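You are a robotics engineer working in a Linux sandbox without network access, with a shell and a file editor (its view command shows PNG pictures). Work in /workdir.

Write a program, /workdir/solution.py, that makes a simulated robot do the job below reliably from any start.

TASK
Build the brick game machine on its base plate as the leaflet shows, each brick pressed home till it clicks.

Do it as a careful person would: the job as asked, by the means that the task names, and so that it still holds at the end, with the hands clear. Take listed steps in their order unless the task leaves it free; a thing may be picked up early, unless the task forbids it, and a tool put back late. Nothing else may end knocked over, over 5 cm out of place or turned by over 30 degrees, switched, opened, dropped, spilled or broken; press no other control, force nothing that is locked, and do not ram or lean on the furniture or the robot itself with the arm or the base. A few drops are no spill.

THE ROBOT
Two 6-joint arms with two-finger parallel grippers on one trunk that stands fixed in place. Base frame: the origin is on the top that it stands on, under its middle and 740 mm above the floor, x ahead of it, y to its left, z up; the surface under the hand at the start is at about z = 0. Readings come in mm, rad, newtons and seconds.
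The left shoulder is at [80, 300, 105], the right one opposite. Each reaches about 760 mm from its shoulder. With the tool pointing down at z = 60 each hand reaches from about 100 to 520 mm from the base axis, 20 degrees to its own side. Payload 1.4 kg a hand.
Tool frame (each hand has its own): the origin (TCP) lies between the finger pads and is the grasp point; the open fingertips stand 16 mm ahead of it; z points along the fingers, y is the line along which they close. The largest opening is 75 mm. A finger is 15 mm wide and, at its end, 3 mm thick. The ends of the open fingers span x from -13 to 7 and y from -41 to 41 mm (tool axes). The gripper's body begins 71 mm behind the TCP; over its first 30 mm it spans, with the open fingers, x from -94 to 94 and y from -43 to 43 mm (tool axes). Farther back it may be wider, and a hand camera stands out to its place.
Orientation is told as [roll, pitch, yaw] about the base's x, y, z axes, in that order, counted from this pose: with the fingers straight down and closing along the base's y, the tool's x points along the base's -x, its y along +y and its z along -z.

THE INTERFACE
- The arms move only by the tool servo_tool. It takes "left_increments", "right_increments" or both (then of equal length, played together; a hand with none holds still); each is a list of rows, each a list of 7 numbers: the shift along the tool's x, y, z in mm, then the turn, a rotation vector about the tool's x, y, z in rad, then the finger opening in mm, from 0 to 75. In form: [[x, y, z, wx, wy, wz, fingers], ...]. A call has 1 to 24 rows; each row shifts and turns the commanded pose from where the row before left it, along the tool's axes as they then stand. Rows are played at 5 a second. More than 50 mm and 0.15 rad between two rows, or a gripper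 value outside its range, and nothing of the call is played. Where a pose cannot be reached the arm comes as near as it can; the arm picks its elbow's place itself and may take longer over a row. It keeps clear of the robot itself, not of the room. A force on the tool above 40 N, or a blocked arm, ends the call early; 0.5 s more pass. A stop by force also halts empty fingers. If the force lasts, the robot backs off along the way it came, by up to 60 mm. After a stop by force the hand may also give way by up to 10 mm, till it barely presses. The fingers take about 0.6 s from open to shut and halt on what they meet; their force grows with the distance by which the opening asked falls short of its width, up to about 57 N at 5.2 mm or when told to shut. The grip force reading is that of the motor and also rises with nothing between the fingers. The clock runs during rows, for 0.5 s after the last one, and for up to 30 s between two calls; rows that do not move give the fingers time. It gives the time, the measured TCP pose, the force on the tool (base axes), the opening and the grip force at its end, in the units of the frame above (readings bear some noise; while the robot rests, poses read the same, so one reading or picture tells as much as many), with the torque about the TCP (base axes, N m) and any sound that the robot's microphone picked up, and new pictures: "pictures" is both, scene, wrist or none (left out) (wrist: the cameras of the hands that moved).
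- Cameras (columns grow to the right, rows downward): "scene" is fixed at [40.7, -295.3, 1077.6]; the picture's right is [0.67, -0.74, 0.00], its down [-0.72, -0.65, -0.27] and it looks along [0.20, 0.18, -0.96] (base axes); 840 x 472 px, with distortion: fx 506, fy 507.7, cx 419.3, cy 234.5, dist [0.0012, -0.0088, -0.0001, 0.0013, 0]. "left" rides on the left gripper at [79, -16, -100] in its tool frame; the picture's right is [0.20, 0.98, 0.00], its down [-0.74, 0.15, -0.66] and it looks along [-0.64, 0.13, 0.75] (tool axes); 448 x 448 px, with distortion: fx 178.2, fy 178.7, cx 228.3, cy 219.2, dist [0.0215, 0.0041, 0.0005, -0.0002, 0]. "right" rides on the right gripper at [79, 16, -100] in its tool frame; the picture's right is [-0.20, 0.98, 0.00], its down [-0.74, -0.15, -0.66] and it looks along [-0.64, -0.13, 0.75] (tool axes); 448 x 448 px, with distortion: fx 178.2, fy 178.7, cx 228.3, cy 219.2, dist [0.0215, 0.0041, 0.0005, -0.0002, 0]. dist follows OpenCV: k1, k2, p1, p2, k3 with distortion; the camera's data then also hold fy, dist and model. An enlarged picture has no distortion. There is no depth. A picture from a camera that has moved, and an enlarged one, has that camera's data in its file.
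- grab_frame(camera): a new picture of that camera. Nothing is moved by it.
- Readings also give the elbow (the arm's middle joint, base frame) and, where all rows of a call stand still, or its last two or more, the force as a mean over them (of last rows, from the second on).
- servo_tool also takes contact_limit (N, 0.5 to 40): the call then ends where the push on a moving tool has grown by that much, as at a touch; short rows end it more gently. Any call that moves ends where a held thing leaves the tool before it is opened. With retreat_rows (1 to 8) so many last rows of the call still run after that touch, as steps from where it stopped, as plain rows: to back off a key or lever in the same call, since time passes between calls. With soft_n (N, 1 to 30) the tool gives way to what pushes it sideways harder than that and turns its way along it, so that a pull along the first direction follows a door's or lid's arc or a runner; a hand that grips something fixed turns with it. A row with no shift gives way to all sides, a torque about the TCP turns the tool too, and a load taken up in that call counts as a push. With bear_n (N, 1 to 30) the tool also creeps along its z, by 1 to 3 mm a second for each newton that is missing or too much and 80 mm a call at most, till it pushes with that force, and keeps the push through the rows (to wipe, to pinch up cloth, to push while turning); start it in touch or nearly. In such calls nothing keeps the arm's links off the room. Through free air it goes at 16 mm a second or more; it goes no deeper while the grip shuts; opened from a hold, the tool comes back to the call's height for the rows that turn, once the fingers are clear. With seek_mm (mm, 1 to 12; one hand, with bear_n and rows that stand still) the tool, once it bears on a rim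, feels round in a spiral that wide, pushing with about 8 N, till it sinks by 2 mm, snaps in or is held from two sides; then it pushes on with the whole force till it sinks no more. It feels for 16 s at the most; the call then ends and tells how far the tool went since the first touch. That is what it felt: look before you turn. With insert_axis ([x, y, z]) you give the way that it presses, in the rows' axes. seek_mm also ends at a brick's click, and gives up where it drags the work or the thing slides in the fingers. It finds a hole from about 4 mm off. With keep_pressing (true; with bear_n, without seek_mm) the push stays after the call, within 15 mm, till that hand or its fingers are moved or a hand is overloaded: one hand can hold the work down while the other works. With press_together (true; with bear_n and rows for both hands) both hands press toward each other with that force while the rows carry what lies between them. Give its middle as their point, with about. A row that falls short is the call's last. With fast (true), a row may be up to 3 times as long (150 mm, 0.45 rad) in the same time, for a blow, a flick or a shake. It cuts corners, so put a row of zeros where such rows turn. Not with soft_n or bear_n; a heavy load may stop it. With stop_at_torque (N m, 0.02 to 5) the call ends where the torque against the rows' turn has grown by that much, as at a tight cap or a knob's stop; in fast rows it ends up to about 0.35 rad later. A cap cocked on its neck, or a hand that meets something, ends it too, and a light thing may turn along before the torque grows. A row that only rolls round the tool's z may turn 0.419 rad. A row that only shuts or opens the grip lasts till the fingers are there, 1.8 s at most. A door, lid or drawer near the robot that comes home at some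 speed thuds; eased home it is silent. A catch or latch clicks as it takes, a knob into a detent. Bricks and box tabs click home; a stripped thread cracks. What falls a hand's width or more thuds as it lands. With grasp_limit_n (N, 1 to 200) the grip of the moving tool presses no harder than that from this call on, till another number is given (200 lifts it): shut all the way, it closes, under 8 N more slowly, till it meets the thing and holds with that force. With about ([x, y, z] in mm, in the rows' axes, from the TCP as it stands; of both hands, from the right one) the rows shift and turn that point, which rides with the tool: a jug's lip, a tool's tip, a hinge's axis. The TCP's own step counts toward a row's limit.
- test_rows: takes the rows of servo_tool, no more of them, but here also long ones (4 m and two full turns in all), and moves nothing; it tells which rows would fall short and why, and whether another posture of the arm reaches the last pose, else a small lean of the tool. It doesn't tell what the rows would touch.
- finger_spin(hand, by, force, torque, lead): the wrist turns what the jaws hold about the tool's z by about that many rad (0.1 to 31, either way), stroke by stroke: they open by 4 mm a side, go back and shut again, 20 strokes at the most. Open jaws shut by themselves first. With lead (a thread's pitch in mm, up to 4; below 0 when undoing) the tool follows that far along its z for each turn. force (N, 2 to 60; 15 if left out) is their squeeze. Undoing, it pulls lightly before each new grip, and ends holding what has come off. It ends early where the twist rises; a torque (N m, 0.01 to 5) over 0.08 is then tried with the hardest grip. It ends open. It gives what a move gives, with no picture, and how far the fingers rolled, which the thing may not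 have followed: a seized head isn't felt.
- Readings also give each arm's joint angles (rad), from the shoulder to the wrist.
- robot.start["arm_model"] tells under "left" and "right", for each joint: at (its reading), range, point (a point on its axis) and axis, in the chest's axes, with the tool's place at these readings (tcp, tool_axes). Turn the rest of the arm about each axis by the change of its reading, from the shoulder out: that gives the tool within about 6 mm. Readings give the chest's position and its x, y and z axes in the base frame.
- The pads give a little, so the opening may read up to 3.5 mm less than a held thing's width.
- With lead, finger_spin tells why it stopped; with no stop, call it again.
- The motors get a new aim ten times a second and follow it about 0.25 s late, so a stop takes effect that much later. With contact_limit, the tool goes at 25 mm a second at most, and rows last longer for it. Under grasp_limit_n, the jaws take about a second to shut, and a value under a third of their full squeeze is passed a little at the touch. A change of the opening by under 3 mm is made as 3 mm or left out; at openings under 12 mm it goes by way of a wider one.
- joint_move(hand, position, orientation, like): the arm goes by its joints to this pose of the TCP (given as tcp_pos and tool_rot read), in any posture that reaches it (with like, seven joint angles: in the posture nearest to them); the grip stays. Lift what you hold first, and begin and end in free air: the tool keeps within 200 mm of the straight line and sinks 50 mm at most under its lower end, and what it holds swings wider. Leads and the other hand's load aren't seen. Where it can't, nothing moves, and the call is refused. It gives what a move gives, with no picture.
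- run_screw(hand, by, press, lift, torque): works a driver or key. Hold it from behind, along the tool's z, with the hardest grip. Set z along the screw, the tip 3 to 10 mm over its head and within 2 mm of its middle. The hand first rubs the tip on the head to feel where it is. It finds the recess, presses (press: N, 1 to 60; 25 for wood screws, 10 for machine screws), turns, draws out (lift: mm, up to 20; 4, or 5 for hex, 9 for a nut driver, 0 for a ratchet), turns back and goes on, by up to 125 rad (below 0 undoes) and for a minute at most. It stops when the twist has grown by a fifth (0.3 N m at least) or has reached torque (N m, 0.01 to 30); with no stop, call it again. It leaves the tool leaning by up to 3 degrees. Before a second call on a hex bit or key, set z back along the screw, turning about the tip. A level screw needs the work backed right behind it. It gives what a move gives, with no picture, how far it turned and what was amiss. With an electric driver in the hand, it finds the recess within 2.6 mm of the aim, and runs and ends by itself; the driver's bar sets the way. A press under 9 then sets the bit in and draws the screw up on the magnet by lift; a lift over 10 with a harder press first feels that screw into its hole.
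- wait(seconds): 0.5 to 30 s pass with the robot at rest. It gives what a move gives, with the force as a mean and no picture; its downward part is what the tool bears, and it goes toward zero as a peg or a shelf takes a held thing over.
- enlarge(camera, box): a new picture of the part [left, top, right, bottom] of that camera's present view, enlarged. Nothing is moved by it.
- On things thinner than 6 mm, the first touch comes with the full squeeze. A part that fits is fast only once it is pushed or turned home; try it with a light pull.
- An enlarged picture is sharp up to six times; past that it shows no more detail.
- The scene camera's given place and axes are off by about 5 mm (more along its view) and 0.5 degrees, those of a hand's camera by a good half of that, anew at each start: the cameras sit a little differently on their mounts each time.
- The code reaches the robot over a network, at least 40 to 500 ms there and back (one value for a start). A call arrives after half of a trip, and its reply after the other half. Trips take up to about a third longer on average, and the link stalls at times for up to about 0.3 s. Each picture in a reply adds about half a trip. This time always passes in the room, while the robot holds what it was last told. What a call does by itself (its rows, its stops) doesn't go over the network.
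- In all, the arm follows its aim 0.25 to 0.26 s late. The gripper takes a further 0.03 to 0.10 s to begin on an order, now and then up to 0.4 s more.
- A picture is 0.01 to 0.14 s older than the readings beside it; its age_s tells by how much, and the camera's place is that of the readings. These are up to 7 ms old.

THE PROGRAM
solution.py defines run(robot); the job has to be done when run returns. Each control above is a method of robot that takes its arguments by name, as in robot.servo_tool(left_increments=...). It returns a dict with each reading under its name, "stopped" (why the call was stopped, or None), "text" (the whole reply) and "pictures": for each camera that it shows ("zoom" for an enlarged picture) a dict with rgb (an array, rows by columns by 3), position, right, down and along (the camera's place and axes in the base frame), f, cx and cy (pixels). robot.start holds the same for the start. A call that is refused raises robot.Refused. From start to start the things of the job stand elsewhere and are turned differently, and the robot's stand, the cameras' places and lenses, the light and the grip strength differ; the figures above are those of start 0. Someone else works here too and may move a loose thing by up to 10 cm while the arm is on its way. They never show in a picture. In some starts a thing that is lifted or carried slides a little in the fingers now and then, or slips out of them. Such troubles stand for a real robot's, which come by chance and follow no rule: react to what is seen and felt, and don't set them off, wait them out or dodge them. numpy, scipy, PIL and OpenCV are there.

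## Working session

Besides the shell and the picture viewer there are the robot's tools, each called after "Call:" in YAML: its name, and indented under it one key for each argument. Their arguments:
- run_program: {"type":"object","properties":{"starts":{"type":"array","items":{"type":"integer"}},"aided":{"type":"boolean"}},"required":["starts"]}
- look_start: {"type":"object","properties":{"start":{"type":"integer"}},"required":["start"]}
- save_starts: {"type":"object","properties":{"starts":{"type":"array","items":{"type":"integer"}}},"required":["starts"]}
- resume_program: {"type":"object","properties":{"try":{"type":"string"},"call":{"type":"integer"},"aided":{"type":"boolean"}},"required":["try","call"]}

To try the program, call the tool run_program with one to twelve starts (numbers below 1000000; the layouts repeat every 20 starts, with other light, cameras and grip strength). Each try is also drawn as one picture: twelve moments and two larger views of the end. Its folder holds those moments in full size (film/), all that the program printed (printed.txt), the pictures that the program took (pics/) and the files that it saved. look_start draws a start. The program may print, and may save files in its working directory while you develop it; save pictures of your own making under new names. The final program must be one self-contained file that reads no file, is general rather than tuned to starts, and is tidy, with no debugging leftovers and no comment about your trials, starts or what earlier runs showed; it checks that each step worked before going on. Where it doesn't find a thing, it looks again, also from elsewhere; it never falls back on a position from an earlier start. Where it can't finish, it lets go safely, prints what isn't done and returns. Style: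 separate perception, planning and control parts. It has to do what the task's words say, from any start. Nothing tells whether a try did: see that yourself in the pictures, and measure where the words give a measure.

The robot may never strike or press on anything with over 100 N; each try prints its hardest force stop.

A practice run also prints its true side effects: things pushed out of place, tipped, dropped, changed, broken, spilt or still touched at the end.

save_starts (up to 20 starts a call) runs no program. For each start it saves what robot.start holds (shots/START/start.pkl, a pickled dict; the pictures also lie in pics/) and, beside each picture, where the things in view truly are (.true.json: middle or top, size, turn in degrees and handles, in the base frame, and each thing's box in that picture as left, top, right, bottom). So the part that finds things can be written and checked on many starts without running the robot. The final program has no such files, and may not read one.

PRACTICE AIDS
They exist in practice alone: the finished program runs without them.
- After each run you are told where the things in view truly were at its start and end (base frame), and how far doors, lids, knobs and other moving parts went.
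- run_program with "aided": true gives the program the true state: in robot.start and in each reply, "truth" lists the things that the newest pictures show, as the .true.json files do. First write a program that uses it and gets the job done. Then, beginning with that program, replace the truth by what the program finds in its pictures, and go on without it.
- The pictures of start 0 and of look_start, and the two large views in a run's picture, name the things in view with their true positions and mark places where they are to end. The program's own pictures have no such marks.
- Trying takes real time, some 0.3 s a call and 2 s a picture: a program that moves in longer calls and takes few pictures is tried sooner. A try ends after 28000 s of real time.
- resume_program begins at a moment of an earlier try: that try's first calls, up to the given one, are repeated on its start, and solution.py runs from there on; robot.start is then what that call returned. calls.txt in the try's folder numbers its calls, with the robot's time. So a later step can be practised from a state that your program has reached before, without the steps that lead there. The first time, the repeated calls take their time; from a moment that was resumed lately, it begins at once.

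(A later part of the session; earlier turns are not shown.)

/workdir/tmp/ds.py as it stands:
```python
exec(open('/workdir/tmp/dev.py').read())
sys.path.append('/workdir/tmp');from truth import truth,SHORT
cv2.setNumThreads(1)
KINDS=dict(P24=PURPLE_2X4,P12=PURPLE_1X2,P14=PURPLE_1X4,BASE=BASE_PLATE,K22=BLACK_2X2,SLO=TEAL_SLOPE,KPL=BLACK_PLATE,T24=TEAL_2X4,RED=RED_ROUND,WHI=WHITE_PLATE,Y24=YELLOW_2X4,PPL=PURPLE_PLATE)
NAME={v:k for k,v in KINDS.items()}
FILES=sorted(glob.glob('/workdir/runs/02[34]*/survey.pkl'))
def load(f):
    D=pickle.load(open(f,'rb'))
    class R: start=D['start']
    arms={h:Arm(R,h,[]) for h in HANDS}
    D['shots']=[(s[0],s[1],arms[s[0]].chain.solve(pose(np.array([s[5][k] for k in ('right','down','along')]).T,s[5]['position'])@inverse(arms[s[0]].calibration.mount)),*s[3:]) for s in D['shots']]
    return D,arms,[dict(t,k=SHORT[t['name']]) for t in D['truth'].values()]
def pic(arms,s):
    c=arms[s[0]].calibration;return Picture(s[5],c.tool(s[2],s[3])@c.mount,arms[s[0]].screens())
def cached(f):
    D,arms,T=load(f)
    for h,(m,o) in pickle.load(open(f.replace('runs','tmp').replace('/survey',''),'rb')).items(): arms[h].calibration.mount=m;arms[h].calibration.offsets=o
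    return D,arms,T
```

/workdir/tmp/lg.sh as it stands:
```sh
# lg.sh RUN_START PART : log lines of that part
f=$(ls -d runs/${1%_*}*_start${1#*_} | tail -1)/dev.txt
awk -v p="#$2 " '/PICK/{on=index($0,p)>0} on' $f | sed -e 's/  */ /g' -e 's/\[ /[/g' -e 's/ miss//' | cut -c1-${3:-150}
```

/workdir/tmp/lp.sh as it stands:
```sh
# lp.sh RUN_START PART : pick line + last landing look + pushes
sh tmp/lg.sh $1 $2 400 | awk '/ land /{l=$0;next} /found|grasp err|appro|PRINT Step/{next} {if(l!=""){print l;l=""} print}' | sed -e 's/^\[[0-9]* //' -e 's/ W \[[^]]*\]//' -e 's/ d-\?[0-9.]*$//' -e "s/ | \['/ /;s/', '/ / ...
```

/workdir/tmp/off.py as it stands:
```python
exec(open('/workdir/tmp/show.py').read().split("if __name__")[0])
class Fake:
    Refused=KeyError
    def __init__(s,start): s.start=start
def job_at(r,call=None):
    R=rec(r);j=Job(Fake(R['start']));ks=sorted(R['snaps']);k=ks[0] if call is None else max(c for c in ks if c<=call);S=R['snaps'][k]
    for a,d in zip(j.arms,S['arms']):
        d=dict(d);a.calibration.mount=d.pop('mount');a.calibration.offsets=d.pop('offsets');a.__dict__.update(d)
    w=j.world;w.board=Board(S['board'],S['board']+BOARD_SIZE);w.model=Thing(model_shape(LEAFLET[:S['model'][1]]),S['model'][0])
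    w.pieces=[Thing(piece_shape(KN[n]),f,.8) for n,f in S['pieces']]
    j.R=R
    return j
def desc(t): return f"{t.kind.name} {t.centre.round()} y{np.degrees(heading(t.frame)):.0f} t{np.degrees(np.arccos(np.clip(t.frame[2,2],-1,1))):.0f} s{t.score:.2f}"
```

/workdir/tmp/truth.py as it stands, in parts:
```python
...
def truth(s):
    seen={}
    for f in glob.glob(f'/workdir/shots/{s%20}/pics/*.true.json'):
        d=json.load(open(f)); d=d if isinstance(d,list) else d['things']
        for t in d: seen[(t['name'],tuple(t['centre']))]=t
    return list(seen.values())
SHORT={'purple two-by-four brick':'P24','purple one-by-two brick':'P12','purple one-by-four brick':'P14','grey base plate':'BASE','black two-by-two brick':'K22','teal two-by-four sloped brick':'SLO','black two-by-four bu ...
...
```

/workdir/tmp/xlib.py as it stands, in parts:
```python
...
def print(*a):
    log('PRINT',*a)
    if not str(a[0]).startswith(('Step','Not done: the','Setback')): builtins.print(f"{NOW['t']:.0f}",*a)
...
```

```bash
cd /workdir && grep -h -B3 SHORT runs/031_start{220,224,236,234}/dev.txt | grep -E "PICK|SHORT" | sed -e 's/  */ /g' | cut -c1-330 | awk '{k=substr($0,index($0,"]")+1,70)} !(s[k]++>1)' | head -50; grep -h STOPPED runs/031*/dev.txt | cut -c1-400
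```

```text
[314 c157 v59] PICK #2 purple 2x4 brick [205. 164. 18.] y91 t24 s0.97 right cost 2.8 facing 1 pitch -0.15 studs False skew 0.00 None
[331 c165 v60] SHORT ["right hand out of reach, approached as far as the arm can: row 3 (row 3: the arm would meet the robot's body; short by 9.0 mm and 0.0 rad)"] ['pick_up', 'close_in', 'slide']
[338 c170 v60] PICK #2 purple 2x4 brick [210. 168. 18.] y90 t24 s0.97 right cost 3.2 facing 3 pitch -0.15 studs False skew 0.00 None
[357 c181 v62] SHORT ["right hand out of reach, approached as far as the arm can: row 1 (row 1: the arm would meet the robot's body; short by 9.0 mm and 0.017 rad)"] ['align', 'nudge', '<lambda>']
[363 c186 v62] PICK #2 purple 2x4 brick [207. 167. 18.] y90 t24 s0.97 right cost 3.7 facing 1 pitch -0.15 studs False skew 0.00 None
[387 c201 v63] PICK #2 purple 2x4 brick [207. 168. 18.] y90 t23 s0.97 right cost 4.1 facing 3 pitch -0.15 studs False skew 0.00 None
[412 c216 v65] PICK #2 purple 2x4 brick [209. 166. 17.] y90 t24 s0.97 right cost 5.8 facing 1 pitch -0.15 studs False skew 0.00 None
[434 c229 v66] PICK #2 purple 2x4 brick [207. 167. 18.] y90 t23 s0.97 right cost 6.1 facing 3 pitch -0.15 studs False skew 0.00 None
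[460 c245 v68] PICK #2 purple 2x4 brick [207. 166. 18.] y90 t24 s0.97 right cost 9.8 facing 1 pitch -0.15 studs False skew 0.00 None
[898 c592 v186] PICK #6 purple 1x2 brick [ 192. -287. 7.] y-95 t89 s0.74 right cost 20.1 facing 1 pitch 1.05 studs False skew 0.35 [270. 120. 9.]
[474 c357 v112] PICK #5 purple 1x2 brick [ 121. -432. 11.] y11 t0 s0.94 right cost 7.9 facing 3 pitch 0.15 studs True skew 0.00 None
[561 c437 v129] PICK #6 purple 1x2 brick [ 160. -307. 13.] y60 t1 s0.98 right cost 8.9 facing 3 pitch 0.15 studs True skew 0.00 None
[563 c440 v129] PICK #6 purple 1x2 brick [ 160. -307. 13.] y60 t1 s0.98 right cost 10.9 facing 3 pitch 0.15 studs True skew 0.00 None
[566 c443 v129] PICK #6 purple 1x2 brick [ 160. -307. 13.] y60 t1 s0.98 right cost 14.3 facing 0 pitch 0.52 studs False skew 0.00 [130. 80. 0.]
[600 c464 v130] PICK #6 purple 1x2 brick [ 160. -307. 16.] y61 t1 s0.98 right cost 16.4 facing 0 pitch 0.52 studs False skew 0.00 [130. 80. 0.]
[626 c483 v131] PICK #6 purple 1x2 brick [ 158. -308. 16.] y60 t0 s0.98 right cost 15.9 facing 3 pitch 0.15 studs True skew 0.00 None
[642 c486 v131] PICK #6 purple 1x2 brick [ 158. -308. 16.] y60 t0 s0.98 right cost 20.6 facing 0 pitch 0.52 studs False skew 0.00 [130. 80. 0.]
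[664 c493 v131] PICK #6 purple 1x2 brick [ 158. -308. 16.] y60 t0 s0.98 right cost 23.9 facing 3 pitch 0.15 studs True skew 0.00 None
[682 c500 v131] PICK #6 purple 1x2 brick [ 158. -308. 16.] y60 t0 s0.98 right cost 28.6 facing 0 pitch 0.52 studs False skew 0.00 [130. 80. 0.]
[700 c507 v131] PICK #6 purple 1x2 brick [ 158. -308. 16.] y60 t0 s0.98 right cost 39.9 facing 3 pitch 0.15 studs True skew 0.00 None
[720 c514 v131] PICK #6 purple 1x2 brick [ 158. -308. 16.] y60 t0 s0.98 right cost 44.6 facing 0 pitch 0.52 studs False skew 0.00 [130. 80. 0.]
[740 c521 v131] PICK #6 purple 1x2 brick [ 158. -308. 16.] y60 t0 s0.98 right cost 71.9 facing 3 pitch 0.15 studs True skew 0.00 None
[760 c528 v131] PICK #6 purple 1x2 brick [ 158. -308. 16.] y60 t0 s0.98 right cost 76.6 facing 0 pitch 0.52 studs False skew 0.00 [130. 80. 0.]
[780 c535 v131] PICK #6 purple 1x2 brick [ 158. -308. 16.] y60 t0 s0.98 right cost 135.9 facing 3 pitch 0.15 studs True skew 0.00 None
[795 c538 v131] PICK #6 purple 1x2 brick [ 158. -308. 16.] y60 t0 s0.98 right cost 140.6 facing 0 pitch 0.52 studs False skew 0.00 [130. 80. 0.]
[814 c545 v131] PICK #6 purple 1x2 brick [ 158. -308. 16.] y60 t0 s0.98 right cost 263.9 facing 3 pitch 0.15 studs True skew 0.00 None
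[1541 c1084 v300] PICK #13 red round brick [150. 52. 10.] y-91 t89 s0.76 left cost 17.3 facing 12 pitch -1.22 studs False skew 0.00 [270. 140. 9.]
[1580 c1092 v301] SHORT ["left hand out of reach, approached as far as the arm can: row 1 (row 1: the arm would meet the robot's body; short by 5.0 mm and 0.0 rad)"] ['pick_up', 'close_in', 'slide']
[1586 c1097 v301] PICK #13 red round brick [151. 48. 8.] y-91 t88 s0.76 right cost 15.7 facing 12 pitch -1.22 studs False skew 0.00 [270. 140. 9.]
[2007 c1357 v358] PICK #16 purple 1x4 brick [ 159. -443. 9.] y-102 t90 s0.81 right cost 13.8 facing 1 pitch 0.87 studs False skew 0.00 [250. 120. 9.]
[2024 c1362 v359] PICK #16 purple 1x4 brick [ 157. -442. 10.] y-102 t89 s0.81 right cost 15.7 facing 1 pitch 0.87 studs False skew 0.00 [250. 120. 9.]
[2039 c1368 v360] PICK #16 purple 1x4 brick [ 158. -443. 10.] y-102 t90 s0.81 right cost 19.7 facing 1 pitch 0.87 studs False skew 0.00 [250. 120. 9.]
[2053 c1374 v361] PICK #16 purple 1x4 brick [ 158. -443. 10.] y-102 t90 s0.81 right cost 27.7 facing 1 pitch 0.87 studs False skew 0.00 [250. 120. 9.]
[2097 c1392 v364] PICK #16 purple 1x4 brick [ 158. -442. 10.] y-102 t90 s0.81 right cost 139.7 facing 1 pitch 0.87 studs False skew 0.00 [250. 120. 9.]
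[2111 c1398 v365] PICK #16 purple 1x4 brick [ 158. -442. 10.] y-102 t90 s0.81 right cost 267.7 facing 1 pitch 0.87 studs False skew 0.00 [250. 120. 9.]
[2139 c1410 v367] PICK #16 purple 1x4 brick [ 157. -443. 10.] y-102 t90 s0.81 right cost 1035.7 facing 1 pitch 0.87 studs False skew 0.00 [250. 120. 9.]
[2184 c1428 v370] PICK #16 purple 1x4 brick [ 157. -443. 10.] y-102 t90 s0.81 right cost 8203.7 facing 1 pitch 0.87 studs False skew 0.00 [250. 120. 9.]
[2014 c1255 v383] PICK #12 white 1x2 plate [ 146. -291. 7.] y12 t1 s0.77 right cost 16.6 facing 3 pitch 0.35 studs False skew 0.35 [310. -20. 9.]
[1160 c763 v241] STOPPED stopped in row 2 (left hand): the held thing left the tool; the commanded pose is now the measured one ['stopped in row 2 (left hand): the held thing left the tool; the commanded pose is now the measured one']
[561 c437 v129] STOPPED stopped in row 8 (right hand): the arm was blocked (arm near the robot's body); the commanded pose is now the measured one ['stops so far: 1', "stopped in row 8 (right hand): the arm was blocked (arm near the robot's body); the commanded pose is now the measured one"]
[170 c88 v36] STOPPED stopped in row 3 (left hand): the force on the tool passed its limit at 59 N (the readings are from after the stop); the commanded pose is now the measured one ['stops so far: 1, the hardest at 59 N', 'stopped in row 3 (left hand): the force on the tool passed its limit at 59 N (the readings are from after the stop); the commanded pose is now the measured one']
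[1204 c894 v275] STOPPED stopped in row 1 (left hand): the held thing left the tool; the commanded pose is now the measured one ['stops so far: 1, the hardest at 59 N', 'stopped in row 1 (left hand): the held thing left the tool; the commanded pose is now the measured one']
[1580 c1119 v318] STOPPED stopped in row 3 (left hand): the held thing left the tool; the commanded pose is now the measured one ['stops so far: 1, the hardest at 59 N', 'stopped in row 3 (left hand): the held thing left the tool; the commanded pose is now the measured one']
[1628 c1235 v400] STOPPED stopped in row 2 (left hand): the force on the tool passed its limit at 70 N (the readings are from after the stop); the commanded pose is now the measured one ['stops so far: 1, the hardest at 70 N', 'stopped in row 2 (left hand): the force on the tool passed its limit at 70 N (the readings are from after the stop); the commanded pose is now the measured one']
[1482 c1064 v297] STOPPED stopped in row 1 (left hand): the force on the tool passed its limit at 40 N (the readings are from after the stop); the commanded pose is now the measured one ['stops so far: 1, the hardest at 40 N', 'stopped in row 1 (left hand): the force on the tool passed its limit at 40 N (the readings are from after the stop); the commanded pose is now the measured one']
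```

```bash
cd /workdir && grep -h SHORT runs/031_start{224,236,234}/dev.txt | sed -e 's/^\[[^]]*\]//' -e 's/.*can: //' | cut -c1-200 | sort | uniq -c; cat tmp/t34.py | head -40; cat src/15_arm_model.py
```

```text
      1 row 1 (row 1: the arm would meet the robot's body; short by 10.0 mm and 0.035 rad)"] ['travel', '_go', 'follow']
      1 row 1 (row 1: the arm would meet the robot's body; short by 3.0 mm and 0.017 rad)"] ['pick_up', 'close_in', 'slide']
      1 row 1 (row 1: the arm would meet the robot's body; short by 4.0 mm and 0.017 rad)"] ['align', 'nudge', '<lambda>']
      1 row 1 (row 1: the arm would meet the robot's body; short by 5.0 mm and 0.0 rad)"] ['pick_up', 'close_in', 'slide']
      1 row 1 (row 1: the arm would meet the robot's body; short by 8.0 mm and 0.017 rad)"] ['pick_up', 'close_in', 'slide']
      1 row 19 (row 19: the arm would meet the robot's body; short by 4.0 mm and 0.035 rad)"] ['travel', '_go', 'follow']
      2 row 19 (row 19: the arm would meet the robot's body; short by 7.0 mm and 0.07 rad)"] ['travel', '_go', 'follow']
      1 row 19 (row 19: the arm would meet the robot's body; short by 8.0 mm and 0.087 rad)"] ['travel', '_go', 'follow']
      1 row 2 (row 2: the arm would meet the robot's body; short by 11.0 mm and 0.035 rad)"] ['travel', '_go', 'follow']
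      1 row 20 (row 20: the arm would meet the robot's body; short by 17.0 mm and 0.122 rad)"] ['travel', '_go', 'follow']
      1 row 20 (row 20: the arm would meet the robot's body; short by 17.0 mm and 0.14 rad)"] ['travel', '_go', 'follow']
      1 row 20 (row 20: the arm would meet the robot's body; short by 19.0 mm and 0.14 rad)"] ['travel', '_go', 'follow']
      1 row 21 (row 21: the arm would meet the robot's body; short by 16.0 mm and 0.122 rad)"] ['travel', '_go', 'follow']
      1 row 21 (row 21: the arm would meet the robot's body; short by 17.0 mm and 0.14 rad)"] ['travel', '_go', 'follow']
      1 row 21 (row 21: the arm would meet the robot's body; short by 18.0 mm and 0.052 rad)"] ['travel', '_go', 'follow']
      1 row 24 (row 24: the arm would meet the robot's body; short by 8.0 mm and 0.035 rad)"] ['travel', '_go', 'follow']
      2 row 3 (row 3: the arm would meet the robot's body; short by 4.0 mm and 0.0 rad)"] ['pick_up', 'close_in', 'slide']
      5 row 3 (row 3: the arm would meet the robot's body; short by 5.0 mm and 0.0 rad)"] ['pick_up', 'close_in', 'slide']
      3 row 3 (row 3: the arm would meet the robot's body; short by 6.0 mm and 0.0 rad)"] ['pick_up', 'close_in', 'slide']
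      2 row 3 (row 3: the arm would meet the robot's body; short by 7.0 mm and 0.0 rad)"] ['pick_up', 'close_in', 'slide']
      1 row 3 (row 3: the arm would meet the robot's body; short by 8.0 mm and 0.0 rad)"] ['pick_up', 'close_in', 'slide']
      1 row 3 (row 3: the arm would meet the robot's body; short by 9.0 mm and 0.0 rad)"] ['pick_up', 'close_in', 'slide']
      1 row 9 (row 9: the arm would meet the robot's body; short by 16.0 mm and 0.07 rad)"] ['travel', '_go', 'follow']
exec(open('/workdir/tmp/off.py').read())
import re
from scipy.optimize import minimize
D=[]
for f in glob.glob('runs/0[23][90]_start*/tr.pkl'):
    start,out=pickle.load(open(f,'rb'));j=Job(Fake(start));A={a.hand:a for a in j.arms}
    for h,q,op,t in out:
        first=re.search(r'short: rows? (\d+)',t)
        if first and int(first[1])<6 or 'other arm' in t: continue
        D.append((A[h],q,30 if '030_' in f else 75,bool(first),f))
def prep(always):
    P=[]
    for a,q,op,bad,f in D:
        b=hand_balls(75 if always else op,a.side);pts,ax,T=a.chain.skeleton(q);lb=link_balls(a.chain,q)[2:]
        P.append((np.r_[apply(T,b[:,:3]),lb[:,:3]],pts[1],pts[2],ax[1],a.chain.base))
    r=np.r_[b[:,3],lb[:,3]];g=np.r_[[0]*36,[1]*(len(b)-74),[2]*32,[3]*3,[4]*3,[5]*5]
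    return [np.array(x) for x in zip(*P)],r,g
y=np.array([d[3] for d in D])
def cyl(p,c,r,z0,z1):
    u=norm(p[...,:2]-c[...,None,:2])-r;v=np.maximum(z0-p[...,2],p[...,2]-z1)
    return np.hypot(np.maximum(u,0),np.maximum(v,0))+np.minimum(np.maximum(u,v),0)
def cap(p,a,b):
    d=(b-a)[:,None];t=np.clip(((p-a[:,None])*d).sum(2)/(d*d).sum(2),0,1);return norm(p-a[:,None]-t[...,None]*d)
for always in (0,):
    (p,sh,el,ax,base),r,g=prep(always);ob=base*[1,-1,1]
    def plate(b): return norm(np.maximum(np.abs(p-b[:,None]*[1,1,0])-[38,102,10],0))
    osh=ob+[20,0,0];O=np.array([np.minimum(plate(base),plate(ob)),np.minimum(cyl(p,base,38,0,60),cyl(p,ob,38,0,60)),np.minimum(cyl(p,base,38,0,130),cyl(p,ob,38,0,130)),
      np.minimum(cap(p,sh-20*ax,sh+20*ax),cap(p,osh-20*Y,osh+20*Y))-35,np.where(g<5,cap(p,sh,el)-25,99),cyl(p,base*0,45,0,40),cyl(p,base*0,15,0,900)])-r
    M=np.stack([O[...,g==k].min(2) for k in range(6)],2)
    def dist(v): return (M-v[:7,None,None]-v[7:]).min((0,2))
    res=minimize(lambda v:np.logaddexp(0,np.where(y,1,-1)*dist(v)/3).sum()+(v**2).sum()/300,np.zeros(13),method='Powell');d=dist(res.x)
    print(always,round(res.fun),'plate,c60,c130,j2,upper,polebase,pole',res.x[:7].round(),'tip,fin,body,wr,cam,link',res.x[7:].round(),'bad',np.sort(d[y])[-12:].round(),'ok',np.sort(d[~y])[:12].round(),y.sum(),len(y))
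N='plate c60 c130 j2 upper polebase pole'.split();G='tip fin body wr cam link'.split();E=M-res.x[:7,None,None]-res.x[7:]
for i in [i for i in np.argsort(-d) if y[i]][:14]+[i for i in np.argsort(d) if not y[i]][:10]:
    a,q,op,bad,f=D[i];o,k=np.unravel_index(E[:,i].argmin(),(7,6));T=a.chain.forward(q);m=[1,a.side,1]
    print(bad,round(d[i]),N[o],G[k],a.hand[0],op,q,'tcp',(T[:3,3]*m).round(),'back',(apply(T,[-90,0,-60])*m).round(),'cam',(apply(T,[85,0,-107])*m).round(),'pole',round(M[6,i].min()),round(M[5,i].min()))
print(np.sort(M[6].min(1)[~y])[:20].round())


# =============================================================================
# Models of the arms and grippers
# =============================================================================

HANDS = {"left": 1, "right": -1}
MOVING_JOINTS = [0, 1, 3, 4, 5, 6]
JOINT_STIFFNESS = np.array([80, 80, 80, 10, 10, 10]) * 1e3
TOOL_DOWN = np.diag([-1.0, 1.0, -1.0])
FULL_OPENING = 75.0
TIP = 16.0
FINGER_SECTIONS = [(TIP, -5.5, 2.4), (-7.0, -23.3, 6.8), (-42.0, -58.0, 23.0), (-52.0, -95.0, 28.0)]


class Chain:
    """Kinematics of one arm: a turning base, three pitch joints, a sideways wrist joint and a roll."""

    def __init__(self, model, chest, side):
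        at = np.array(model["at"])[MOVING_JOINTS]
        base, shoulder, elbow, wrist, hinge, roll = np.array(model["point"])[MOVING_JOINTS] + chest
        hinge_axis = unit(np.array(model["axis"][MOVING_JOINTS[4]]))
        crossing = hinge + hinge_axis * ((roll - hinge) @ hinge_axis)
        self.mirror = -side
        self.limits = np.array(model["range"])[MOVING_JOINTS]
        self.base = np.r_[base[:2], shoulder[2]]
        self.shoulder = norm(shoulder - self.base)
        self.upper_arm, self.forearm, self.wrist = norm(elbow - shoulder), norm(wrist - elbow), norm(crossing - wrist)
        self.crook = np.arccos((wrist - elbow)[2] / self.forearm) - at[1] - at[2]
        self.tool = np.array(model["tool_axes"]) @ (np.array(model["tcp"]) + chest - crossing)

    def skeleton(self, q):
        """A point on each joint's axis, the axes, and the tool's pose."""
        facing = rot(Z * self.mirror * q[0])
        ahead, across = facing[:, 0], facing[:, 1]
        points = [self.base, self.base + ahead * self.shoulder]
        for length, angle in ((self.upper_arm, q[1]), (self.forearm, q[1] + q[2] + self.crook),
                              (self.wrist, q[1] + q[2] + q[3])):
            points.append(points[-1] + length * (ahead * np.sin(angle) + Z * np.cos(angle)))
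        wrist = facing @ rot(Y * (q[1] + q[2] + q[3]))
        tool = wrist @ rot(X * self.mirror * (q[4] - np.pi / 2)) @ rot(Z * self.mirror * q[5])
        axes = [Z * self.mirror, across, across, across, wrist[:, 0] * self.mirror, tool[:, 2] * self.mirror]
        return np.array(points + points[-1:]), np.array(axes), pose(tool, points[-1] + tool @ self.tool)

    def forward(self, q):
        return self.skeleton(q)[2]

    def jacobian(self, q, point=ORIGIN):
        """How a point of the tool frame moves and turns with the joints, in base axes."""
        points, axes, tool = self.skeleton(q)
        return np.c_[np.cross(axes, apply(tool, point) - points), axes].T

    def solve(self, tool):
        """Joint angles for a tool pose with the elbow up, or None if it is too far or too near."""
        x, y, z = apply(tool, -self.tool) - self.base
        bearing = np.arctan2(y, x)
        local = rot(-Z * bearing) @ tool[:3, :3]
        sideways = np.arcsin(np.clip(-local[1, 2], -1, 1))
        pitch = np.arctan2(local[0, 2], local[2, 2]) % (2 * np.pi)
        roll = heading(rot(-X * sideways) @ rot(-Y * pitch) @ local)
        out = np.hypot(x, y) - self.shoulder - self.wrist * np.sin(pitch)
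        up = z - self.wrist * np.cos(pitch)
        cosine = (out ** 2 + up ** 2 - self.upper_arm ** 2 - self.forearm ** 2) / (2 * self.upper_arm * self.forearm)
        if abs(cosine) > 1:
            return None
        bend = np.arccos(cosine)
        lean = np.arctan2(out, up) - np.arctan2(self.forearm * np.sin(bend), self.upper_arm + self.forearm * cosine)
        elbow = bend - self.crook
        return np.array([self.mirror * bearing, lean, elbow, pitch - lean - elbow,
                         np.pi / 2 + self.mirror * sideways, self.mirror * roll])

    def slack(self, q):
        """Angle left to the nearest joint limit; a nearly straight elbow counts as one."""
        if q is None:
            return -1.0
        return min((q - self.limits[:, 0]).min(), (self.limits[:, 1] - q).min(), q[2] + self.crook - 0.3)


def tool_pose(position, yaw=0.0, pitch=0.0, roll=0.0):
    return pose(rot(Z * yaw) @ rot(Y * pitch) @ rot(X * roll) @ TOOL_DOWN, position)


def finger_solids(opening, sections=3):
    """Both fingers in the tool frame, section by section from the tips."""
    return [Solid([(x, side * (opening / 2 + y), z) for z, back, thickness in FINGER_SECTIONS[k:k + 2]
                   for x in (back, 6.5) for y in (0, thickness)])
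            for k in range(sections) for side in (-1, 1)]


class Calibration:
    """Where tool and hand camera truly are, given the motors' angles and the way each last pushed."""

    GEAR_PLAY = np.array([2.4, 0.8, 0.6, 2.0, 1.7, 1.2]) * 1e-3
    SAG_PER_MM = np.array([0, 8, 10, 0, 0, 0]) * 1e-3 / 300
    USUAL_ERROR = np.array([4.5, 5.0, 3.0, 0.025, 0.04, 0.045])
    HAND_CENTRE = np.array([-44.0, 0, -130.0])

    def __init__(self, chain, mount):
        self.chain = chain
        middle = chain.solve(tool_pose(chain.base + [290, 0, -25]))
        self._usual_offsets = np.linalg.solve(chain.jacobian(middle), np.diag(self.USUAL_ERROR))
        self.set_mount(mount)

    def set_mount(self, mount):
        self._measured_mount = mount
        self.adjust(np.zeros(9))

    def adjust(self, values):
        """Takes the tool's error amid the workspace, then a turn of the camera about the fingertips, in usual sizes."""
        self.offsets = self._usual_offsets @ values[:6]
        self.mount = shift(TIP * Z) @ turn(values[6:] * 0.004) @ shift(-TIP * Z) @ self._measured_mount

    def deviation(self, q):
        return self.offsets - self.SAG_PER_MM * self.chain.jacobian(q, self.HAND_CENTRE)[2]

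    def tool(self, q, push=0.0):
        return self.chain.forward(q + self.deviation(q) - self.GEAR_PLAY * push)

    def solve(self, tool):
        q = self.chain.solve(tool)
        return None if q is None else q - self.deviation(q)
```

```bash
cd /workdir && cat tmp/truth.py | head -30; cat tmp/t20.py; tail -30 tmp/t20.out | cut -c1-220; python3 - <<'E'
import json,glob,numpy as np
f=glob.glob('/workdir/shots/4/**/*.true.json',recursive=True);print(f);print(json.dumps(json.load(open(f[0])))[:900])
E
```

```text
import json,glob,numpy as np
def truth(s):
    seen={}
    for f in glob.glob(f'/workdir/shots/{s%20}/pics/*.true.json'):
        d=json.load(open(f)); d=d if isinstance(d,list) else d['things']
        for t in d: seen[(t['name'],tuple(t['centre']))]=t
    return list(seen.values())
SHORT={'purple two-by-four brick':'P24','purple one-by-two brick':'P12','purple one-by-four brick':'P14','grey base plate':'BASE','black two-by-two brick':'K22','teal two-by-four sloped brick':'SLO','black two-by-four building plate':'KPL','teal two-by-four brick':'T24','red round brick':'RED','white one-by-two building plate':'WHI','yellow two-by-four brick':'Y24','purple two-by-four building plate':'PPL','beige project board':'BRD'}
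if __name__=='__main__':
    for s in range(20):
        print(s,' '.join(f"{SHORT[t['name']]}({t['centre'][0]:.0f},{t['centre'][1]:.0f}{',t%d'%t['tilt'] if t['tilt'] else ''})" for t in truth(s)))
exec(open('/workdir/tmp/ds.py').read())
from multiprocessing import Pool
def world(s):
    T=[dict(t,k=SHORT[t['name']]) for t in truth(s)];b=[t for t in T if t['k']=='BASE'][0]
    # board from which pieces stand on it
    best=max(((x,y) for x in range(160,240,3) for y in np.arange(-440,-360,5)+b['centre'][1]),key=lambda c:sum((min(0,d) if t['foot_top_z'][0]>7 else -abs(d+5)*.3 if 3<t['tilt']<50 else min(0,-d-10)) for t in T if t['k']!='BRD' for d in [Board(np.array(c),np.array(c)+BOARD_SIZE).inside(np.array(t['centre']))]))
    w=World(Board(np.array(best),np.array(best)+BOARD_SIZE),Thing(model_shape(LEAFLET[:1]),pose(rot(Z*np.radians(b['yaw'])),[*b['centre'][:2],9])))
    for t in T:
        if t['k'] in('BASE','BRD'):continue
        sh=piece_shape(KINDS[t['k']]);c=np.array(t['centre']);R=turn(Z*np.radians(t['yaw']+(90 if t['k']=='SLO' or t['k']=='RED' else 0)))
        if t['tilt']>50:R=R@turn(X*np.pi/2*(1 if s%2 else -1))
        elif t['tilt']>3:R=turn(np.array([-Y,X,Y,-X])[np.r_[c[:2]-w.board.low,w.board.high-c[:2]].argmin()]*np.radians(t['tilt']))@R
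        w.pieces.append(Thing(sh,shift(c)@R@shift(-sh.centre)))
    return w
def one(s):
    class R: start=pickle.load(open(f'/workdir/shots/{s}/start.pkl','rb'))
    arms=[Arm(R,h,[]) for h in HANDS];w=world(s);t0=time.time();w.model.frame=best_heading(arms,w);o=f'{s} y{np.degrees(heading(w.model.frame))+90:.0f} {time.time()-t0:.0f}s '
    for n,part in enumerate(LEAFLET[1:],1):
        w.model.shape=model_shape(LEAFLET[:n])
        if not any(p.kind is part.kind for p in w.pieces):continue
        for i in range(4):
            m=Planner(arms,w,part,collections.Counter()).next_move()
            if m is None:o+=f'!!{NAME[part.kind]}{n}';break
            if m.spot is None:w.pieces.remove(m.piece);o+=f'{m.arm.hand[0]}{m.cost:.0f}';break
            o+=m.arm.hand[0].upper()+'>';m.piece.frame=m.spot
        o+=' '
    return o+f'{time.time()-t0:.0f}s'
if __name__=='__main__':print(*Pool(2).map(one,[int(a) for a in sys.argv[1:]] or range(20),1),sep='\n')
multiprocessing.pool.RemoteTraceback: 
"""
Traceback (most recent call last):
  File "/workdir/tmp/t20.py", line 17, in one
    arms=[Arm(R,h) for h in HANDS];w=world(s);t0=time.time();w.model.frame=best_heading(arms,w);o=f'{s} y{np.degrees(heading(w.model.frame))+90:.0f} {time.time()-t0:.0f}s '
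          ~~~^^^^^
TypeError: Arm.__init__() missing 1 required positional argument: 'sounds'
"""

The above exception was the direct cause of the following exception:

Traceback (most recent call last):
  File "/workdir/tmp/t20.py", line 28, in <module>
    if __name__=='__main__':print(*Pool(2).map(one,[int(a) for a in sys.argv[1:]] or range(20),1),sep='\n')
                                   ~~~~~~~~~~~^^^^^^^^^^^^^^^^^^^^^^^^^^^^^^^^^^^^^^^^^^^^^^^^^^^
TypeError: Arm.__init__() missing 1 required positional argument: 'sounds'
['/workdir/shots/4/pics/000_scene.true.json', '/workdir/shots/4/pics/000_right.true.json', '/workdir/shots/4/pics/000_left.true.json']
{"time_s": 0.0, "things": [{"name": "grey base plate", "centre": [381.0, -220.0, 14.0], "size": [96.0, 96.0, 11.0], "yaw": -79.0, "tilt": 0, "foot_top_z": [9.0, 20.0], "box": [459, 252, 536, 283]}, {"name": "purple two-by-four brick", "centre": [344.0, 196.0, 17.0], "size": [64.0, 32.0, 23.0], "yaw": -180.0, "tilt": 23, "foot_top_z": [0.0, 34.0], "box": [314, 213, 348, 231]}, {"name": "purple two-by-four brick", "centre": [508.0, 108.0, 21.0], "size": [64.0, 32.0, 23.0], "yaw": -21.0, "tilt": 0, "foot_top_z": [9.0, 32.0]}, {"name": "black two-by-two brick", "centre": [340.0, 131.0, 21.0], "size": [32.0, 32.0, 23.0], "yaw": 77.0, "tilt": 0, "foot_top_z": [9.0, 32.0], "box": [338, 219, 359, 234]}, {"name": "purple two-by-four brick", "centre": [457.0, 201.0, 18.0], "size": [64.0, 32.0, 23.0], "yaw": 73.0, "tilt": 11, "foot_top_z": [0.0, 36.0], "box": [359, 204, 383, 218]}, {"name": "purple
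```

```bash
cd /workdir && cat > tmp/t41.py <<'E'
import sys;sys.path.insert(0,'tmp')
from truth import *
import pickle
for s in range(20):
    st=pickle.load(open(f'shots/{s}/start.pkl','rb'));o=[]
    for t in truth(s):
        x,y,z=t['centre']
        if t['name'].startswith('beige'):continue
        d=np.hypot(x-60,abs(y)-300);dp=np.hypot(max(abs(x-60)-38,0),max(abs(abs(y)-300)-102,0));d0=np.hypot(x,y)
        if d<150 or dp<75 or d0<150: o.append(f"{SHORT[t['name']]}({x:.0f},{y:.0f} y{t['yaw']:.0f} t{t['tilt']} dJ{d:.0f} dP{dp:.0f})")
    print(s,len(truth(s)),*o)
E
python3 tmp/t41.py; sed -n 1,30p runs/031_start224/dev.txt | cut -c1-200; cat runs/031_start224/printed.txt | tail -5 | cut -c1-300
```

```text
0 16 P12(89,-455 y110 t0 dJ158 dP53)
1 16
2 16 RED(100,133 y-161 t0 dJ172 dP65)
3 16
4 16 P12(94,-429 y9 t0 dJ133 dP27) P12(135,-310 y59 t0 dJ76 dP37) RED(113,-54 y41 t0 dJ252 dP145)
5 16 P12(90,-126 y-175 t0 dJ177 dP72) P12(98,-48 y-1 t0 dJ255 dP150) RED(140,156 y-12 t0 dJ165 dP59)
6 16 RED(161,-235 y-92 t90 dJ120 dP63) P14(81,146 y-159 t0 dJ155 dP52)
7 16 P12(132,6 y-158 t0 dJ303 dP195) P14(111,-152 y-98 t0 dJ157 dP48)
8 16 P12(177,-350 y-33 t0 dJ127 dP79) WHI(187,-256 y-3 t0 dJ134 dP89)
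9 16 RED(135,144 y-172 t0 dJ173 dP65) WHI(138,-135 y-75 t0 dJ183 dP75)
10 16 WHI(102,147 y-172 t0 dJ159 dP51)
11 16 P14(96,-459 y2 t0 dJ163 dP57) RED(187,-228 y-60 t0 dJ146 dP89)
12 16 P14(146,-349 y-105 t0 dJ99 dP48) RED(144,189 y52 t0 dJ139 dP47) P14(124,78 y135 t0 dJ231 dP123)
13 16
14 16 WHI(150,-291 y11 t0 dJ90 dP52)
15 16 RED(141,232 y-72 t0 dJ106 dP43)
16 16 P12(161,-268 y149 t18 dJ106 dP63) P14(154,-437 y78 t90 dJ166 dP66)
17 16
18 16 P12(61,-126 y-17 t0 dJ174 dP72) P14(184,-303 y110 t0 dJ124 dP86)
19 16 RED(114,186 y128 t0 dJ126 dP20)
[5 c5 v0] mount 0.53
[10 c9 v1] mount 0.54
[168 c95 v41] board [ 238.5 -607.5] offsets [array([-36.12,  -6.37,  -6.39, -18.6 ,  -2.89,   4.39]), array([ 28.95,  -4.11, -21.52, -85.89,   5.89,  12.49])]
[168 c95 v41]    purple 1x2 brick [ 160. -307.   13.] y60 t1 s0.98
[168 c95 v41]    purple 2x4 plate [495.  34.  13.] y90 t0 s0.97
[168 c95 v41]    purple 2x4 brick [519. 122.  19.] y161 t1 s0.96
[168 c95 v41]    purple 1x4 brick [ 183. -544.   12.] y92 t0 s0.96
[168 c95 v41]    teal 2x4 brick [ 383. -335.   20.] y91 t1 s0.96
[168 c95 v41]    purple 2x4 brick [379. -75.  18.] y50 t0 s0.95
[168 c95 v41]    yellow 2x4 brick [ 379. -551.   20.] y172 t0 s0.95
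[168 c95 v41]    purple 1x2 brick [ 121. -432.   11.] y11 t0 s0.94
[168 c95 v41]    teal sloped brick [ 450. -537.   19.] y-83 t1 s0.93
[168 c95 v41]    purple 2x4 brick [ 510. -235.   19.] y98 t0 s0.92
[168 c95 v41]    red round brick [130. -53.  10.] y6 t0 s0.91
[168 c95 v41]    purple 1x4 brick [285. -49.  20.] y74 t0 s0.91
[168 c95 v41]    white 1x2 plate [170.  -5.   6.] y9 t1 s0.87
[168 c95 v41]    purple 2x4 brick [351. 206.  13.] y2 t22 s0.86
[168 c95 v41]    purple 2x4 brick [465. 213.  13.] y75 t11 s0.85
[168 c95 v41]    black 2x2 brick [350. 141.  18.] y78 t0 s0.84
[168 c95 v41]    black 2x4 plate [ 414. -454.   16.] y126 t1 s0.82
[168 c95 v41]    grey base plate [ 403. -211.   14.] y-78 t0 s0.00
[168 c95 v41] PICK #1 purple 2x4 brick [379. -75.  18.] y50 t0 s0.95 right cost 2.0 facing 0 pitch -0.15 studs False skew 0.00 None
[203 c97 v42]   found ['purple 2x4 brick [379. -74.  19.] y50 t1 s0.98']
[215 c110 v44]   grasp err [-0.54 -0.89 -1.07  0.12  0.38  0.29] pulses 7 s0.84
[219 c114 v45]   held 30.6 0.76 [-0.29  0.1  -1.08  0.19 -0.39  0.05]
[221 c116 v46]      appro 0 miss [-0.74  0.01 30.14 -0.24  1.14 -0.01] 0.71 0.88 F [ 6.7  2.2 -0.1] W [ 386.4 -214.1   13.6] [-0.6 -0.4] d0.0
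[224 c119 v47]      land 0 miss [0.41 2.35 5.3  0.84 0.19 0.41] 0.72 0.85 F [0.1 1.1 2.5] W [ 387.2 -213.4   14.2] [-0.7 -0.4] d-0.0
[225 c121 v48]      land 0 miss [0.39 0.63 5.37 0.47 0.19 0.39] 0.71 0.84 F [-3.7 -0.2 -1.7] W [ 386.8 -213.2   13.8] [-0.7 -0.5] d0.0
[226 c123 v49]      land 0 miss [-0.21  0.42  6.47  0.16  0.39  0.14] 0.71 0.83 F [2.3 1.2 0.1] W [ 386.8 -213.3   13.4] [-0.7 -0.4] d-0.0
[228 c125 v50]      land 0 miss [ 0.36 -0.82  6.4  -0.12  0.2   0.12] 0.71 0.84 F [1.1 0.9 0.3] W [ 387.2 -213.8   13.7] [-0.5 -0.4] d0.1
834 Giving up: too many tries have failed
built 5 t 838 cpu 266
```

```bash
cd /workdir && for a in "223 12" "226 12" "226 13" "231 12" "236 12" "236 13" "230 12" "234 6" "220 6"; do set -- $a; echo "== $a"; sh tmp/lg.sh 031_$1 $2 175 | grep -E "PICK|grasp err|held|Setback|STOPPED" | sed -e 's/^\[[0-9]* c[0-9]* //' -e 's/PICK #[0-9]* [a-z0-9 ]*/PICK /' -e 's/PRINT Setback: //' | cut -c1-135; done
```

```text
== 223 12
v239] PICK [228. 270. 14.] y159 t21 s0.81 left cost 12.9 facing 3 pitch 0.35 studs False skew 0.00 [150. 0. 0.]
v241] grasp err [-0.15 -0.16 -1.1 -0.46 0.34 -0.48] pulses 0 s0.71
v241] the fingers closed to 24 mm on the white 1x2 plate
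v241] STOPPED stopped in row 2 (left hand): the held thing left the tool; the commanded pose is now the measured one ['stopped in row 2
v241] the left arm was stopped: stopped in row 2 (left hand): the held thing left the tool; the commanded pose is now the measured one
v241] PICK [227. 269. 13.] y159 t21 s0.81 left cost 13.1 facing 1 pitch -0.35 studs False skew 0.00 [150. 0. 0.]
v243] the white 1x2 plate does not lie as it was seen before
v243] PICK [224. 150. 13.] y155 t17 s0.69 left cost 13.3 facing 2 pitch 0.17 studs False skew 0.00 [150. 0. 0.]
v246] grasp err [0.13 0.83 -1.02 -0.43 0.43 -0.32] pulses 2 s0.56
v247] held 14.8 0.49 [0.11 0.07 -0.74 0.89 0.88 0.15]
v248] PICK [151. 2. 7.] y-0 t1 s0.86 right cost 4.7 facing 1 pitch -0.30 studs True skew 0.00 None
v254] grasp err [0.6 -0.45 0.23 -0.85 -0.53 0.25] pulses 11 s0.55
v255] held 24.0 0.67 [0.09 -0.65 -0.29 -0.07 -0.15 0.64]
== 226 12
v268] PICK [196. 223. 11.] y168 t1 s0.81 left cost 12.9 facing 1 pitch -0.35 studs False skew 0.00 [230. 40. 9.]
v272] grasp err [0.02 -0.43 -0.42 -0.26 -0.6 0.6 ] pulses 5 s0.63
v272] the fingers closed to 24 mm on the white 1x2 plate
v272] PICK [195. 222. 11.] y167 t0 s0.81 left cost 13.0 facing 3 pitch 0.35 studs False skew 0.00 [230. 40. 9.]
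v275] grasp err [0.34 -1.39 0.43 -0.47 0.43 -0.26] pulses 1 s0.75
v275] STOPPED stopped in row 1 (left hand): the held thing left the tool; the commanded pose is now the measured one ['stops so far: 1,
v275] the left arm was stopped: stopped in row 1 (left hand): the held thing left the tool; the commanded pose is now the measured one
v276] PICK [194. 205. 13.] y162 t1 s0.86 right cost 14.0 facing 3 pitch -0.52 studs False skew 0.00 [230. 40. 9.]
v280] grasp err [-1.04 -0.95 -0.62 0.51 -0.9 0.31] pulses 10 s0.67
v281] held 30.6 0.61 [-0.06 0.32 -1.42 0.24 -0.04 0.02]
v282] PICK [226. 40. 17.] y152 t1 s0.75 right cost 5.1 facing 3 pitch -0.15 studs True skew 0.00 None
v288] the fingers did not come into line with the white 1x2 plate
v288] PICK [224. 41. 16.] y152 t1 s0.75 right cost 6.6 facing 3 pitch -0.15 studs True skew 0.00 None
v294] grasp err [-0.28 0.13 0.66 0.35 0.32 -0.12] pulses 16 s0.64
v295] held 24.2 0.72 [0.04 0.87 0.04 1.96 0.75 -1.2 ]
== 226 13
v307] PICK [149. -237. 5.] y-94 t90 s0.81 right cost 22.0 facing 4 pitch 1.92 studs False skew 0.18 [220. 46. 16.]
v309] grasp err [0.38 -1.23 -1.51 0.19 -0.26 -0.1 ] pulses 0 s0.75
v309] the fingers closed to 0 mm on the red round brick
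v309] PICK [147. -236. 10.] y-93 t90 s0.81 right cost 23.3 facing 4 pitch 1.92 studs False skew 0.18 [220. 46. 16.]
v311] grasp err [1.29 -0.54 -0.94 0.2 0.28 -0.2 ] pulses 0 s0.76
v311] the fingers closed to 0 mm on the red round brick
v311] PICK [147. -233. 11.] y-93 t89 s0.81 right cost 27.7 facing 4 pitch 1.40 studs False skew 0.18 [240. 46. 16.]
v313] grasp err [0.49 -0.36 -1.9 -0.02 0.43 -0.22] pulses 0 s0.69
v314] held 14.6 0.75 [2.23 -1.85 -2.24 0.28 -10.37 -0.1 ]
v315] PICK [232. 39. 18.] y-60 t90 s0.91 left cost 11.6 facing 12 pitch -1.05 studs False skew 0.00 [230. 40. 9.]
v318] grasp err [-0.4 -0.24 -1.87 -0.19 -0.49 0.91] pulses 1 s0.75
v318] STOPPED stopped in row 3 (left hand): the held thing left the tool; the commanded pose is now the measured one ['stops so far: 1,
v318] the left arm was stopped: stopped in row 3 (left hand): the held thing left the tool; the commanded pose is now the measured one
v319] PICK [311. -24. 14.] y-47 t90 s0.73 left cost 13.5 facing 4 pitch 0.87 studs False skew 0.18 [230. 40. 9.]
v322] grasp err [-1.01 -0.4 -1.59 0.6 0.09 -0.22] pulses 4 s0.69
v322] the fingers closed to 0 mm on the red round brick
v322] PICK [306. -23. 18.] y-47 t89 s0.73 left cost 15.2 facing 4 pitch 0.70 studs False skew 0.18 [230. 40. 9.]
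v329] the red round brick does not lie as it was seen before
v329] PICK [422. 130. 15.] y-54 t90 s0.79 left cost 14.2 facing 12 pitch -1.05 studs False skew 0.00 [230. 40. 9.]
v335] grasp err [0.5 0.41 -1.96 -0. -0.33 0.11] pulses 10 s0.69
v336] held 13.5 0.82 [-0.11 -2.86 -0.51 -2.7 1.42 -0.03]
v337] PICK [227. 40. 20.] y3 t1 s0.80 right cost 1.6 facing 3 pitch -0.15 studs False skew 0.00 None
v340] grasp err [0.51 0.11 1.84 0.75 -0.02 -0.18] pulses 1 s0.69
v341] held 14.3 0.59 [0.14 0.18 1.97 0.02 0.14 0. ]
== 231 12
v391] PICK [216. 132. 13.] y167 t24 s0.86 right cost 13.2 facing 3 pitch -0.35 studs False skew 0.00 [150. 60. 0.]
v395] grasp err [1.09 -0.51 -0.65 -0.34 -0.72 -0.63] pulses 7 s0.63
v395] the fingers closed to 0 mm on the white 1x2 plate
v395] PICK [217. 131. 14.] y167 t22 s0.86 left cost 13.1 facing 1 pitch 0.35 studs False skew 0.00 [150. 60. 0.]
v400] grasp err [0.26 1.86 0.22 1.23 -0.02 -0.59] pulses 8 s0.70
v400] STOPPED stopped in row 2 (left hand): the force on the tool passed its limit at 70 N (the readings are from after the stop); the 
v400] the left arm was stopped: stopped in row 2 (left hand): the force on the tool passed its limit at 70 N (the readings are from aft
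v400] PICK [211. 136. 12.] y174 t21 s0.86 left cost 13.7 facing 2 pitch 0.17 studs False skew 0.00 [150. 60. 0.]
v403] grasp err [-1.23 -0.04 -0.07 -0.32 0.28 0.13] pulses 3 s0.68
v404] held 14.7 0.61 [1.18 0.08 -0.01 0.65 -0.16 0.02]
v405] PICK [149. 63. 6.] y31 t2 s0.81 right cost 4.7 facing 1 pitch -0.15 studs True skew 0.00 None
v410] grasp err [0.81 0.09 0.65 0.19 -0.26 -0.27] pulses 7 s0.41
v411] held 24.0 0.64 [-0.11 1.17 -0.72 -0.31 0.65 0.85]
== 236 12
v252] PICK [168. -6. 12.] y131 t22 s0.84 left cost 12.5 facing 1 pitch -0.35 studs False skew 0.00 [270. 140. 9.]
v258] grasp err [0.99 -0.91 -0.03 -0.28 0.26 0.34] pulses 15 s0.68
v258] the fingers closed to 24 mm on the white 1x2 plate
v258] PICK [172. -7. 12.] y131 t19 s0.84 left cost 12.8 facing 3 pitch 0.35 studs False skew 0.00 [250. 120. 9.]
v262] grasp err [-0.19 -0.48 -0.97 0.6 0.23 -0.61] pulses 4 s0.84
v262] the fingers closed to 0 mm on the white 1x2 plate
v262] PICK [168. -8. 12.] y129 t18 s0.84 right cost 12.9 facing 3 pitch 0.35 studs False skew 0.00 [330. -300. 9.]
v264] the white 1x2 plate does not lie as it was seen before
v264] PICK [137. -37. 8.] y117 t4 s0.89 left cost 5.7 facing 1 pitch -0.30 studs True skew 0.00 None
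v270] the fingers did not come into line with the white 1x2 plate
v270] PICK [138. -37. 9.] y114 t2 s0.89 left cost 6.0 facing 3 pitch -0.30 studs True skew 0.00 None
v275] grasp err [-0.22 -0.15 0.4 -0.65 -0.46 -0.07] pulses 9 s0.53
v276] held 24.3 0.71 [0.02 0.44 0.14 2. -0.02 0.1 ]
== 236 13
v294] PICK [151. 52. 5.] y-92 t90 s0.76 left cost 19.6 facing 4 pitch 1.92 studs False skew 0.00 [256. 130. 16.]
v297] grasp err [-0.78 0.31 -0.66 0.22 -0.26 0.21] pulses 3 s0.70
v297] STOPPED stopped in row 1 (left hand): the force on the tool passed its limit at 40 N (the readings are from after the stop); the 
v297] the left arm was stopped: stopped in row 1 (left hand): the force on the tool passed its limit at 40 N (the readings are from aft
v297] PICK [150. 53. 10.] y-92 t89 s0.76 left cost 14.7 facing 12 pitch -1.22 studs False skew 0.00 [270. 140. 9.]
v300] grasp err [1.16 0.24 -0.58 -0.17 -0.63 0.32] pulses 1 s0.70
v300] the fingers closed to 0 mm on the red round brick
v300] PICK [150. 52. 10.] y-91 t89 s0.76 left cost 17.3 facing 12 pitch -1.22 studs False skew 0.00 [270. 140. 9.]
v301] the left arm fell short of its aim
v301] PICK [151. 48. 8.] y-91 t88 s0.76 right cost 15.7 facing 12 pitch -1.22 studs False skew 0.00 [270. 140. 9.]
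v302] the right arm fell short of its aim
v302] PICK [151. 49. 9.] y-90 t90 s0.76 right cost 19.6 facing 4 pitch 1.57 studs False skew 0.00 [336. -290. 16.]
v305] grasp err [-1.05 0.44 -1.53 0.19 -0.13 -0.33] pulses 5 s0.74
v306] held 14.7 0.76 [0.03 -1.83 0.95 -0.25 0.07 -0. ]
v307] PICK [330. -302. 16.] y-31 t90 s0.91 right cost 12.9 facing 4 pitch 0.87 studs False skew 0.00 [250. 120. 9.]
v309] grasp err [-0.7 0.18 -2.62 0.25 1.03 0.36] pulses 0 s0.71
v310] held 13.8 0.77 [-0.17 -3.3 0.38 0.47 -0.81 -0. ]
v311] PICK [249. 117. 28.] y1 t1 s0.82 left cost 1.5 facing 13 pitch -0.15 studs False skew 0.00 None
v314] grasp err [0.88 0.15 -0.42 -0.4 0. 0.07] pulses 5 s0.67
v315] held 14.7 0.66 [0.58 -0.68 -0.11 -0.09 -0.07 0. ]
== 230 12
v236] PICK [106. 143. 8.] y6 t1 s0.80 right cost 4.8 facing 1 pitch -0.30 studs True skew 0.00 None
v242] the fingers did not come into line with the white 1x2 plate
v242] PICK [103. 143. 10.] y6 t2 s0.80 right cost 5.8 facing 1 pitch -0.30 studs True skew 0.00 None
v248] the fingers did not come into line with the white 1x2 plate
v248] PICK [104. 142. 11.] y6 t1 s0.80 right cost 7.8 facing 1 pitch -0.30 studs True skew 0.00 None
v254] the fingers did not come into line with the white 1x2 plate
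v254] PICK [102. 142. 10.] y6 t2 s0.80 right cost 11.8 facing 1 pitch -0.30 studs True skew 0.00 None
v259] grasp err [0.35 0.2 0. -1.25 -0.87 -0.31] pulses 10 s0.53
v260] held 24.2 0.65 [0.24 -0.28 -0.67 -0.4 -0.94 -1.17]
== 234 6
v143] PICK [213. -266. 9.] y-77 t90 s0.73 right cost 23.4 facing 1 pitch 1.92 studs False skew 0.00 [320. -26. 17.]
v145] grasp err [1.06 -1.23 -1.64 -0.15 -0.42 0.12] pulses 0 s0.74
v146] held 30.6 0.80 [-0.04 -2.39 -0.35 -0.27 -0.08 -0.43]
v147] PICK [311. -22. 17.] y-120 t89 s0.85 right cost 15.1 facing 3 pitch -1.05 studs False skew 0.00 [310. -20. 9.]
v151] grasp err [0.02 -0.37 0.14 -1. 0.73 0.74] pulses 3 s0.87
v152] held 30.8 0.87 [-0.39 -0.1 0.24 -1.16 0.76 0.04]
v153] PICK [308. -21. 22.] y1 t1 s0.92 right cost 5.6 facing 1 pitch -0.15 studs True skew 0.00 None
v159] the fingers did not come into line with the purple 1x2 brick
v159] PICK [309. -25. 21.] y1 t1 s0.92 right cost 7.1 facing 1 pitch -0.15 studs True skew 0.00 None
v165] the fingers did not come into line with the purple 1x2 brick
v165] PICK [308. -23. 21.] y0 t2 s0.92 right cost 10.1 facing 1 pitch -0.15 studs True skew 0.00 None
v171] the fingers did not come into line with the purple 1x2 brick
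v171] PICK [309. -24. 21.] y0 t2 s0.92 left cost 13.1 facing 3 pitch -0.35 studs False skew 0.00 [310. -20. 9.]
v176] grasp err [-1.14 -1.49 -0.54 -0.01 -0.54 -0.02] pulses 7 s0.68
v177] held 30.6 0.74 [0.07 1.53 -0.23 0.15 -0.35 -0.29]
v178] PICK [312. -19. 22.] y61 t1 s0.93 right cost 5.7 facing 3 pitch -0.15 studs True skew 0.00 None
v184] grasp err [1.23 -0.36 -0.24 0.12 -1.02 -0.86] pulses 7 s0.70
v185] held 24.5 0.71 [0.02 -0.62 -0.74 1.07 -0.04 -0.57]
== 220 6
v186] PICK [192. -287. 7.] y-95 t89 s0.74 right cost 20.1 facing 1 pitch 1.05 studs False skew 0.35 [270. 120. 9.]
v187] the right arm fell short of its aim
v187] PICK [193. -286. 9.] y-95 t90 s0.74 right cost 22.2 facing 1 pitch 1.05 studs False skew 0.35 [270. 120. 9.]
v189] grasp err [-1.34 0.85 -0.5 0.49 -0.23 -0.71] pulses 0 s0.67
v189] the fingers closed to 34 mm on the purple 1x2 brick
v189] PICK [192. -286. 8.] y-95 t89 s0.74 right cost 26.2 facing 1 pitch 1.05 studs False skew 0.35 [270. 120. 9.]
v192] grasp err [0.66 0.16 -1.49 0.13 -0.22 0.08] pulses 2 s0.67
v193] held 30.3 0.76 [5.61 -0.89 -5.36 -0.28 -20.89 -0.36]
v194] PICK [266. 121. 24.] y90 t0 s0.74 right cost 5.4 facing 3 pitch -0.30 studs True skew 0.00 None
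v200] the fingers did not come into line with the purple 1x2 brick
v200] PICK [266. 126. 21.] y89 t1 s0.74 right cost 6.5 facing 3 pitch -0.30 studs True skew 0.00 None
v202] grasp err [0.03 0.03 -0.79 0.34 -0.87 -0.59] pulses 0 s0.73
v203] held 24.1 0.75 [0.19 0.63 -1.32 0.91 -0.48 -0.39]
```

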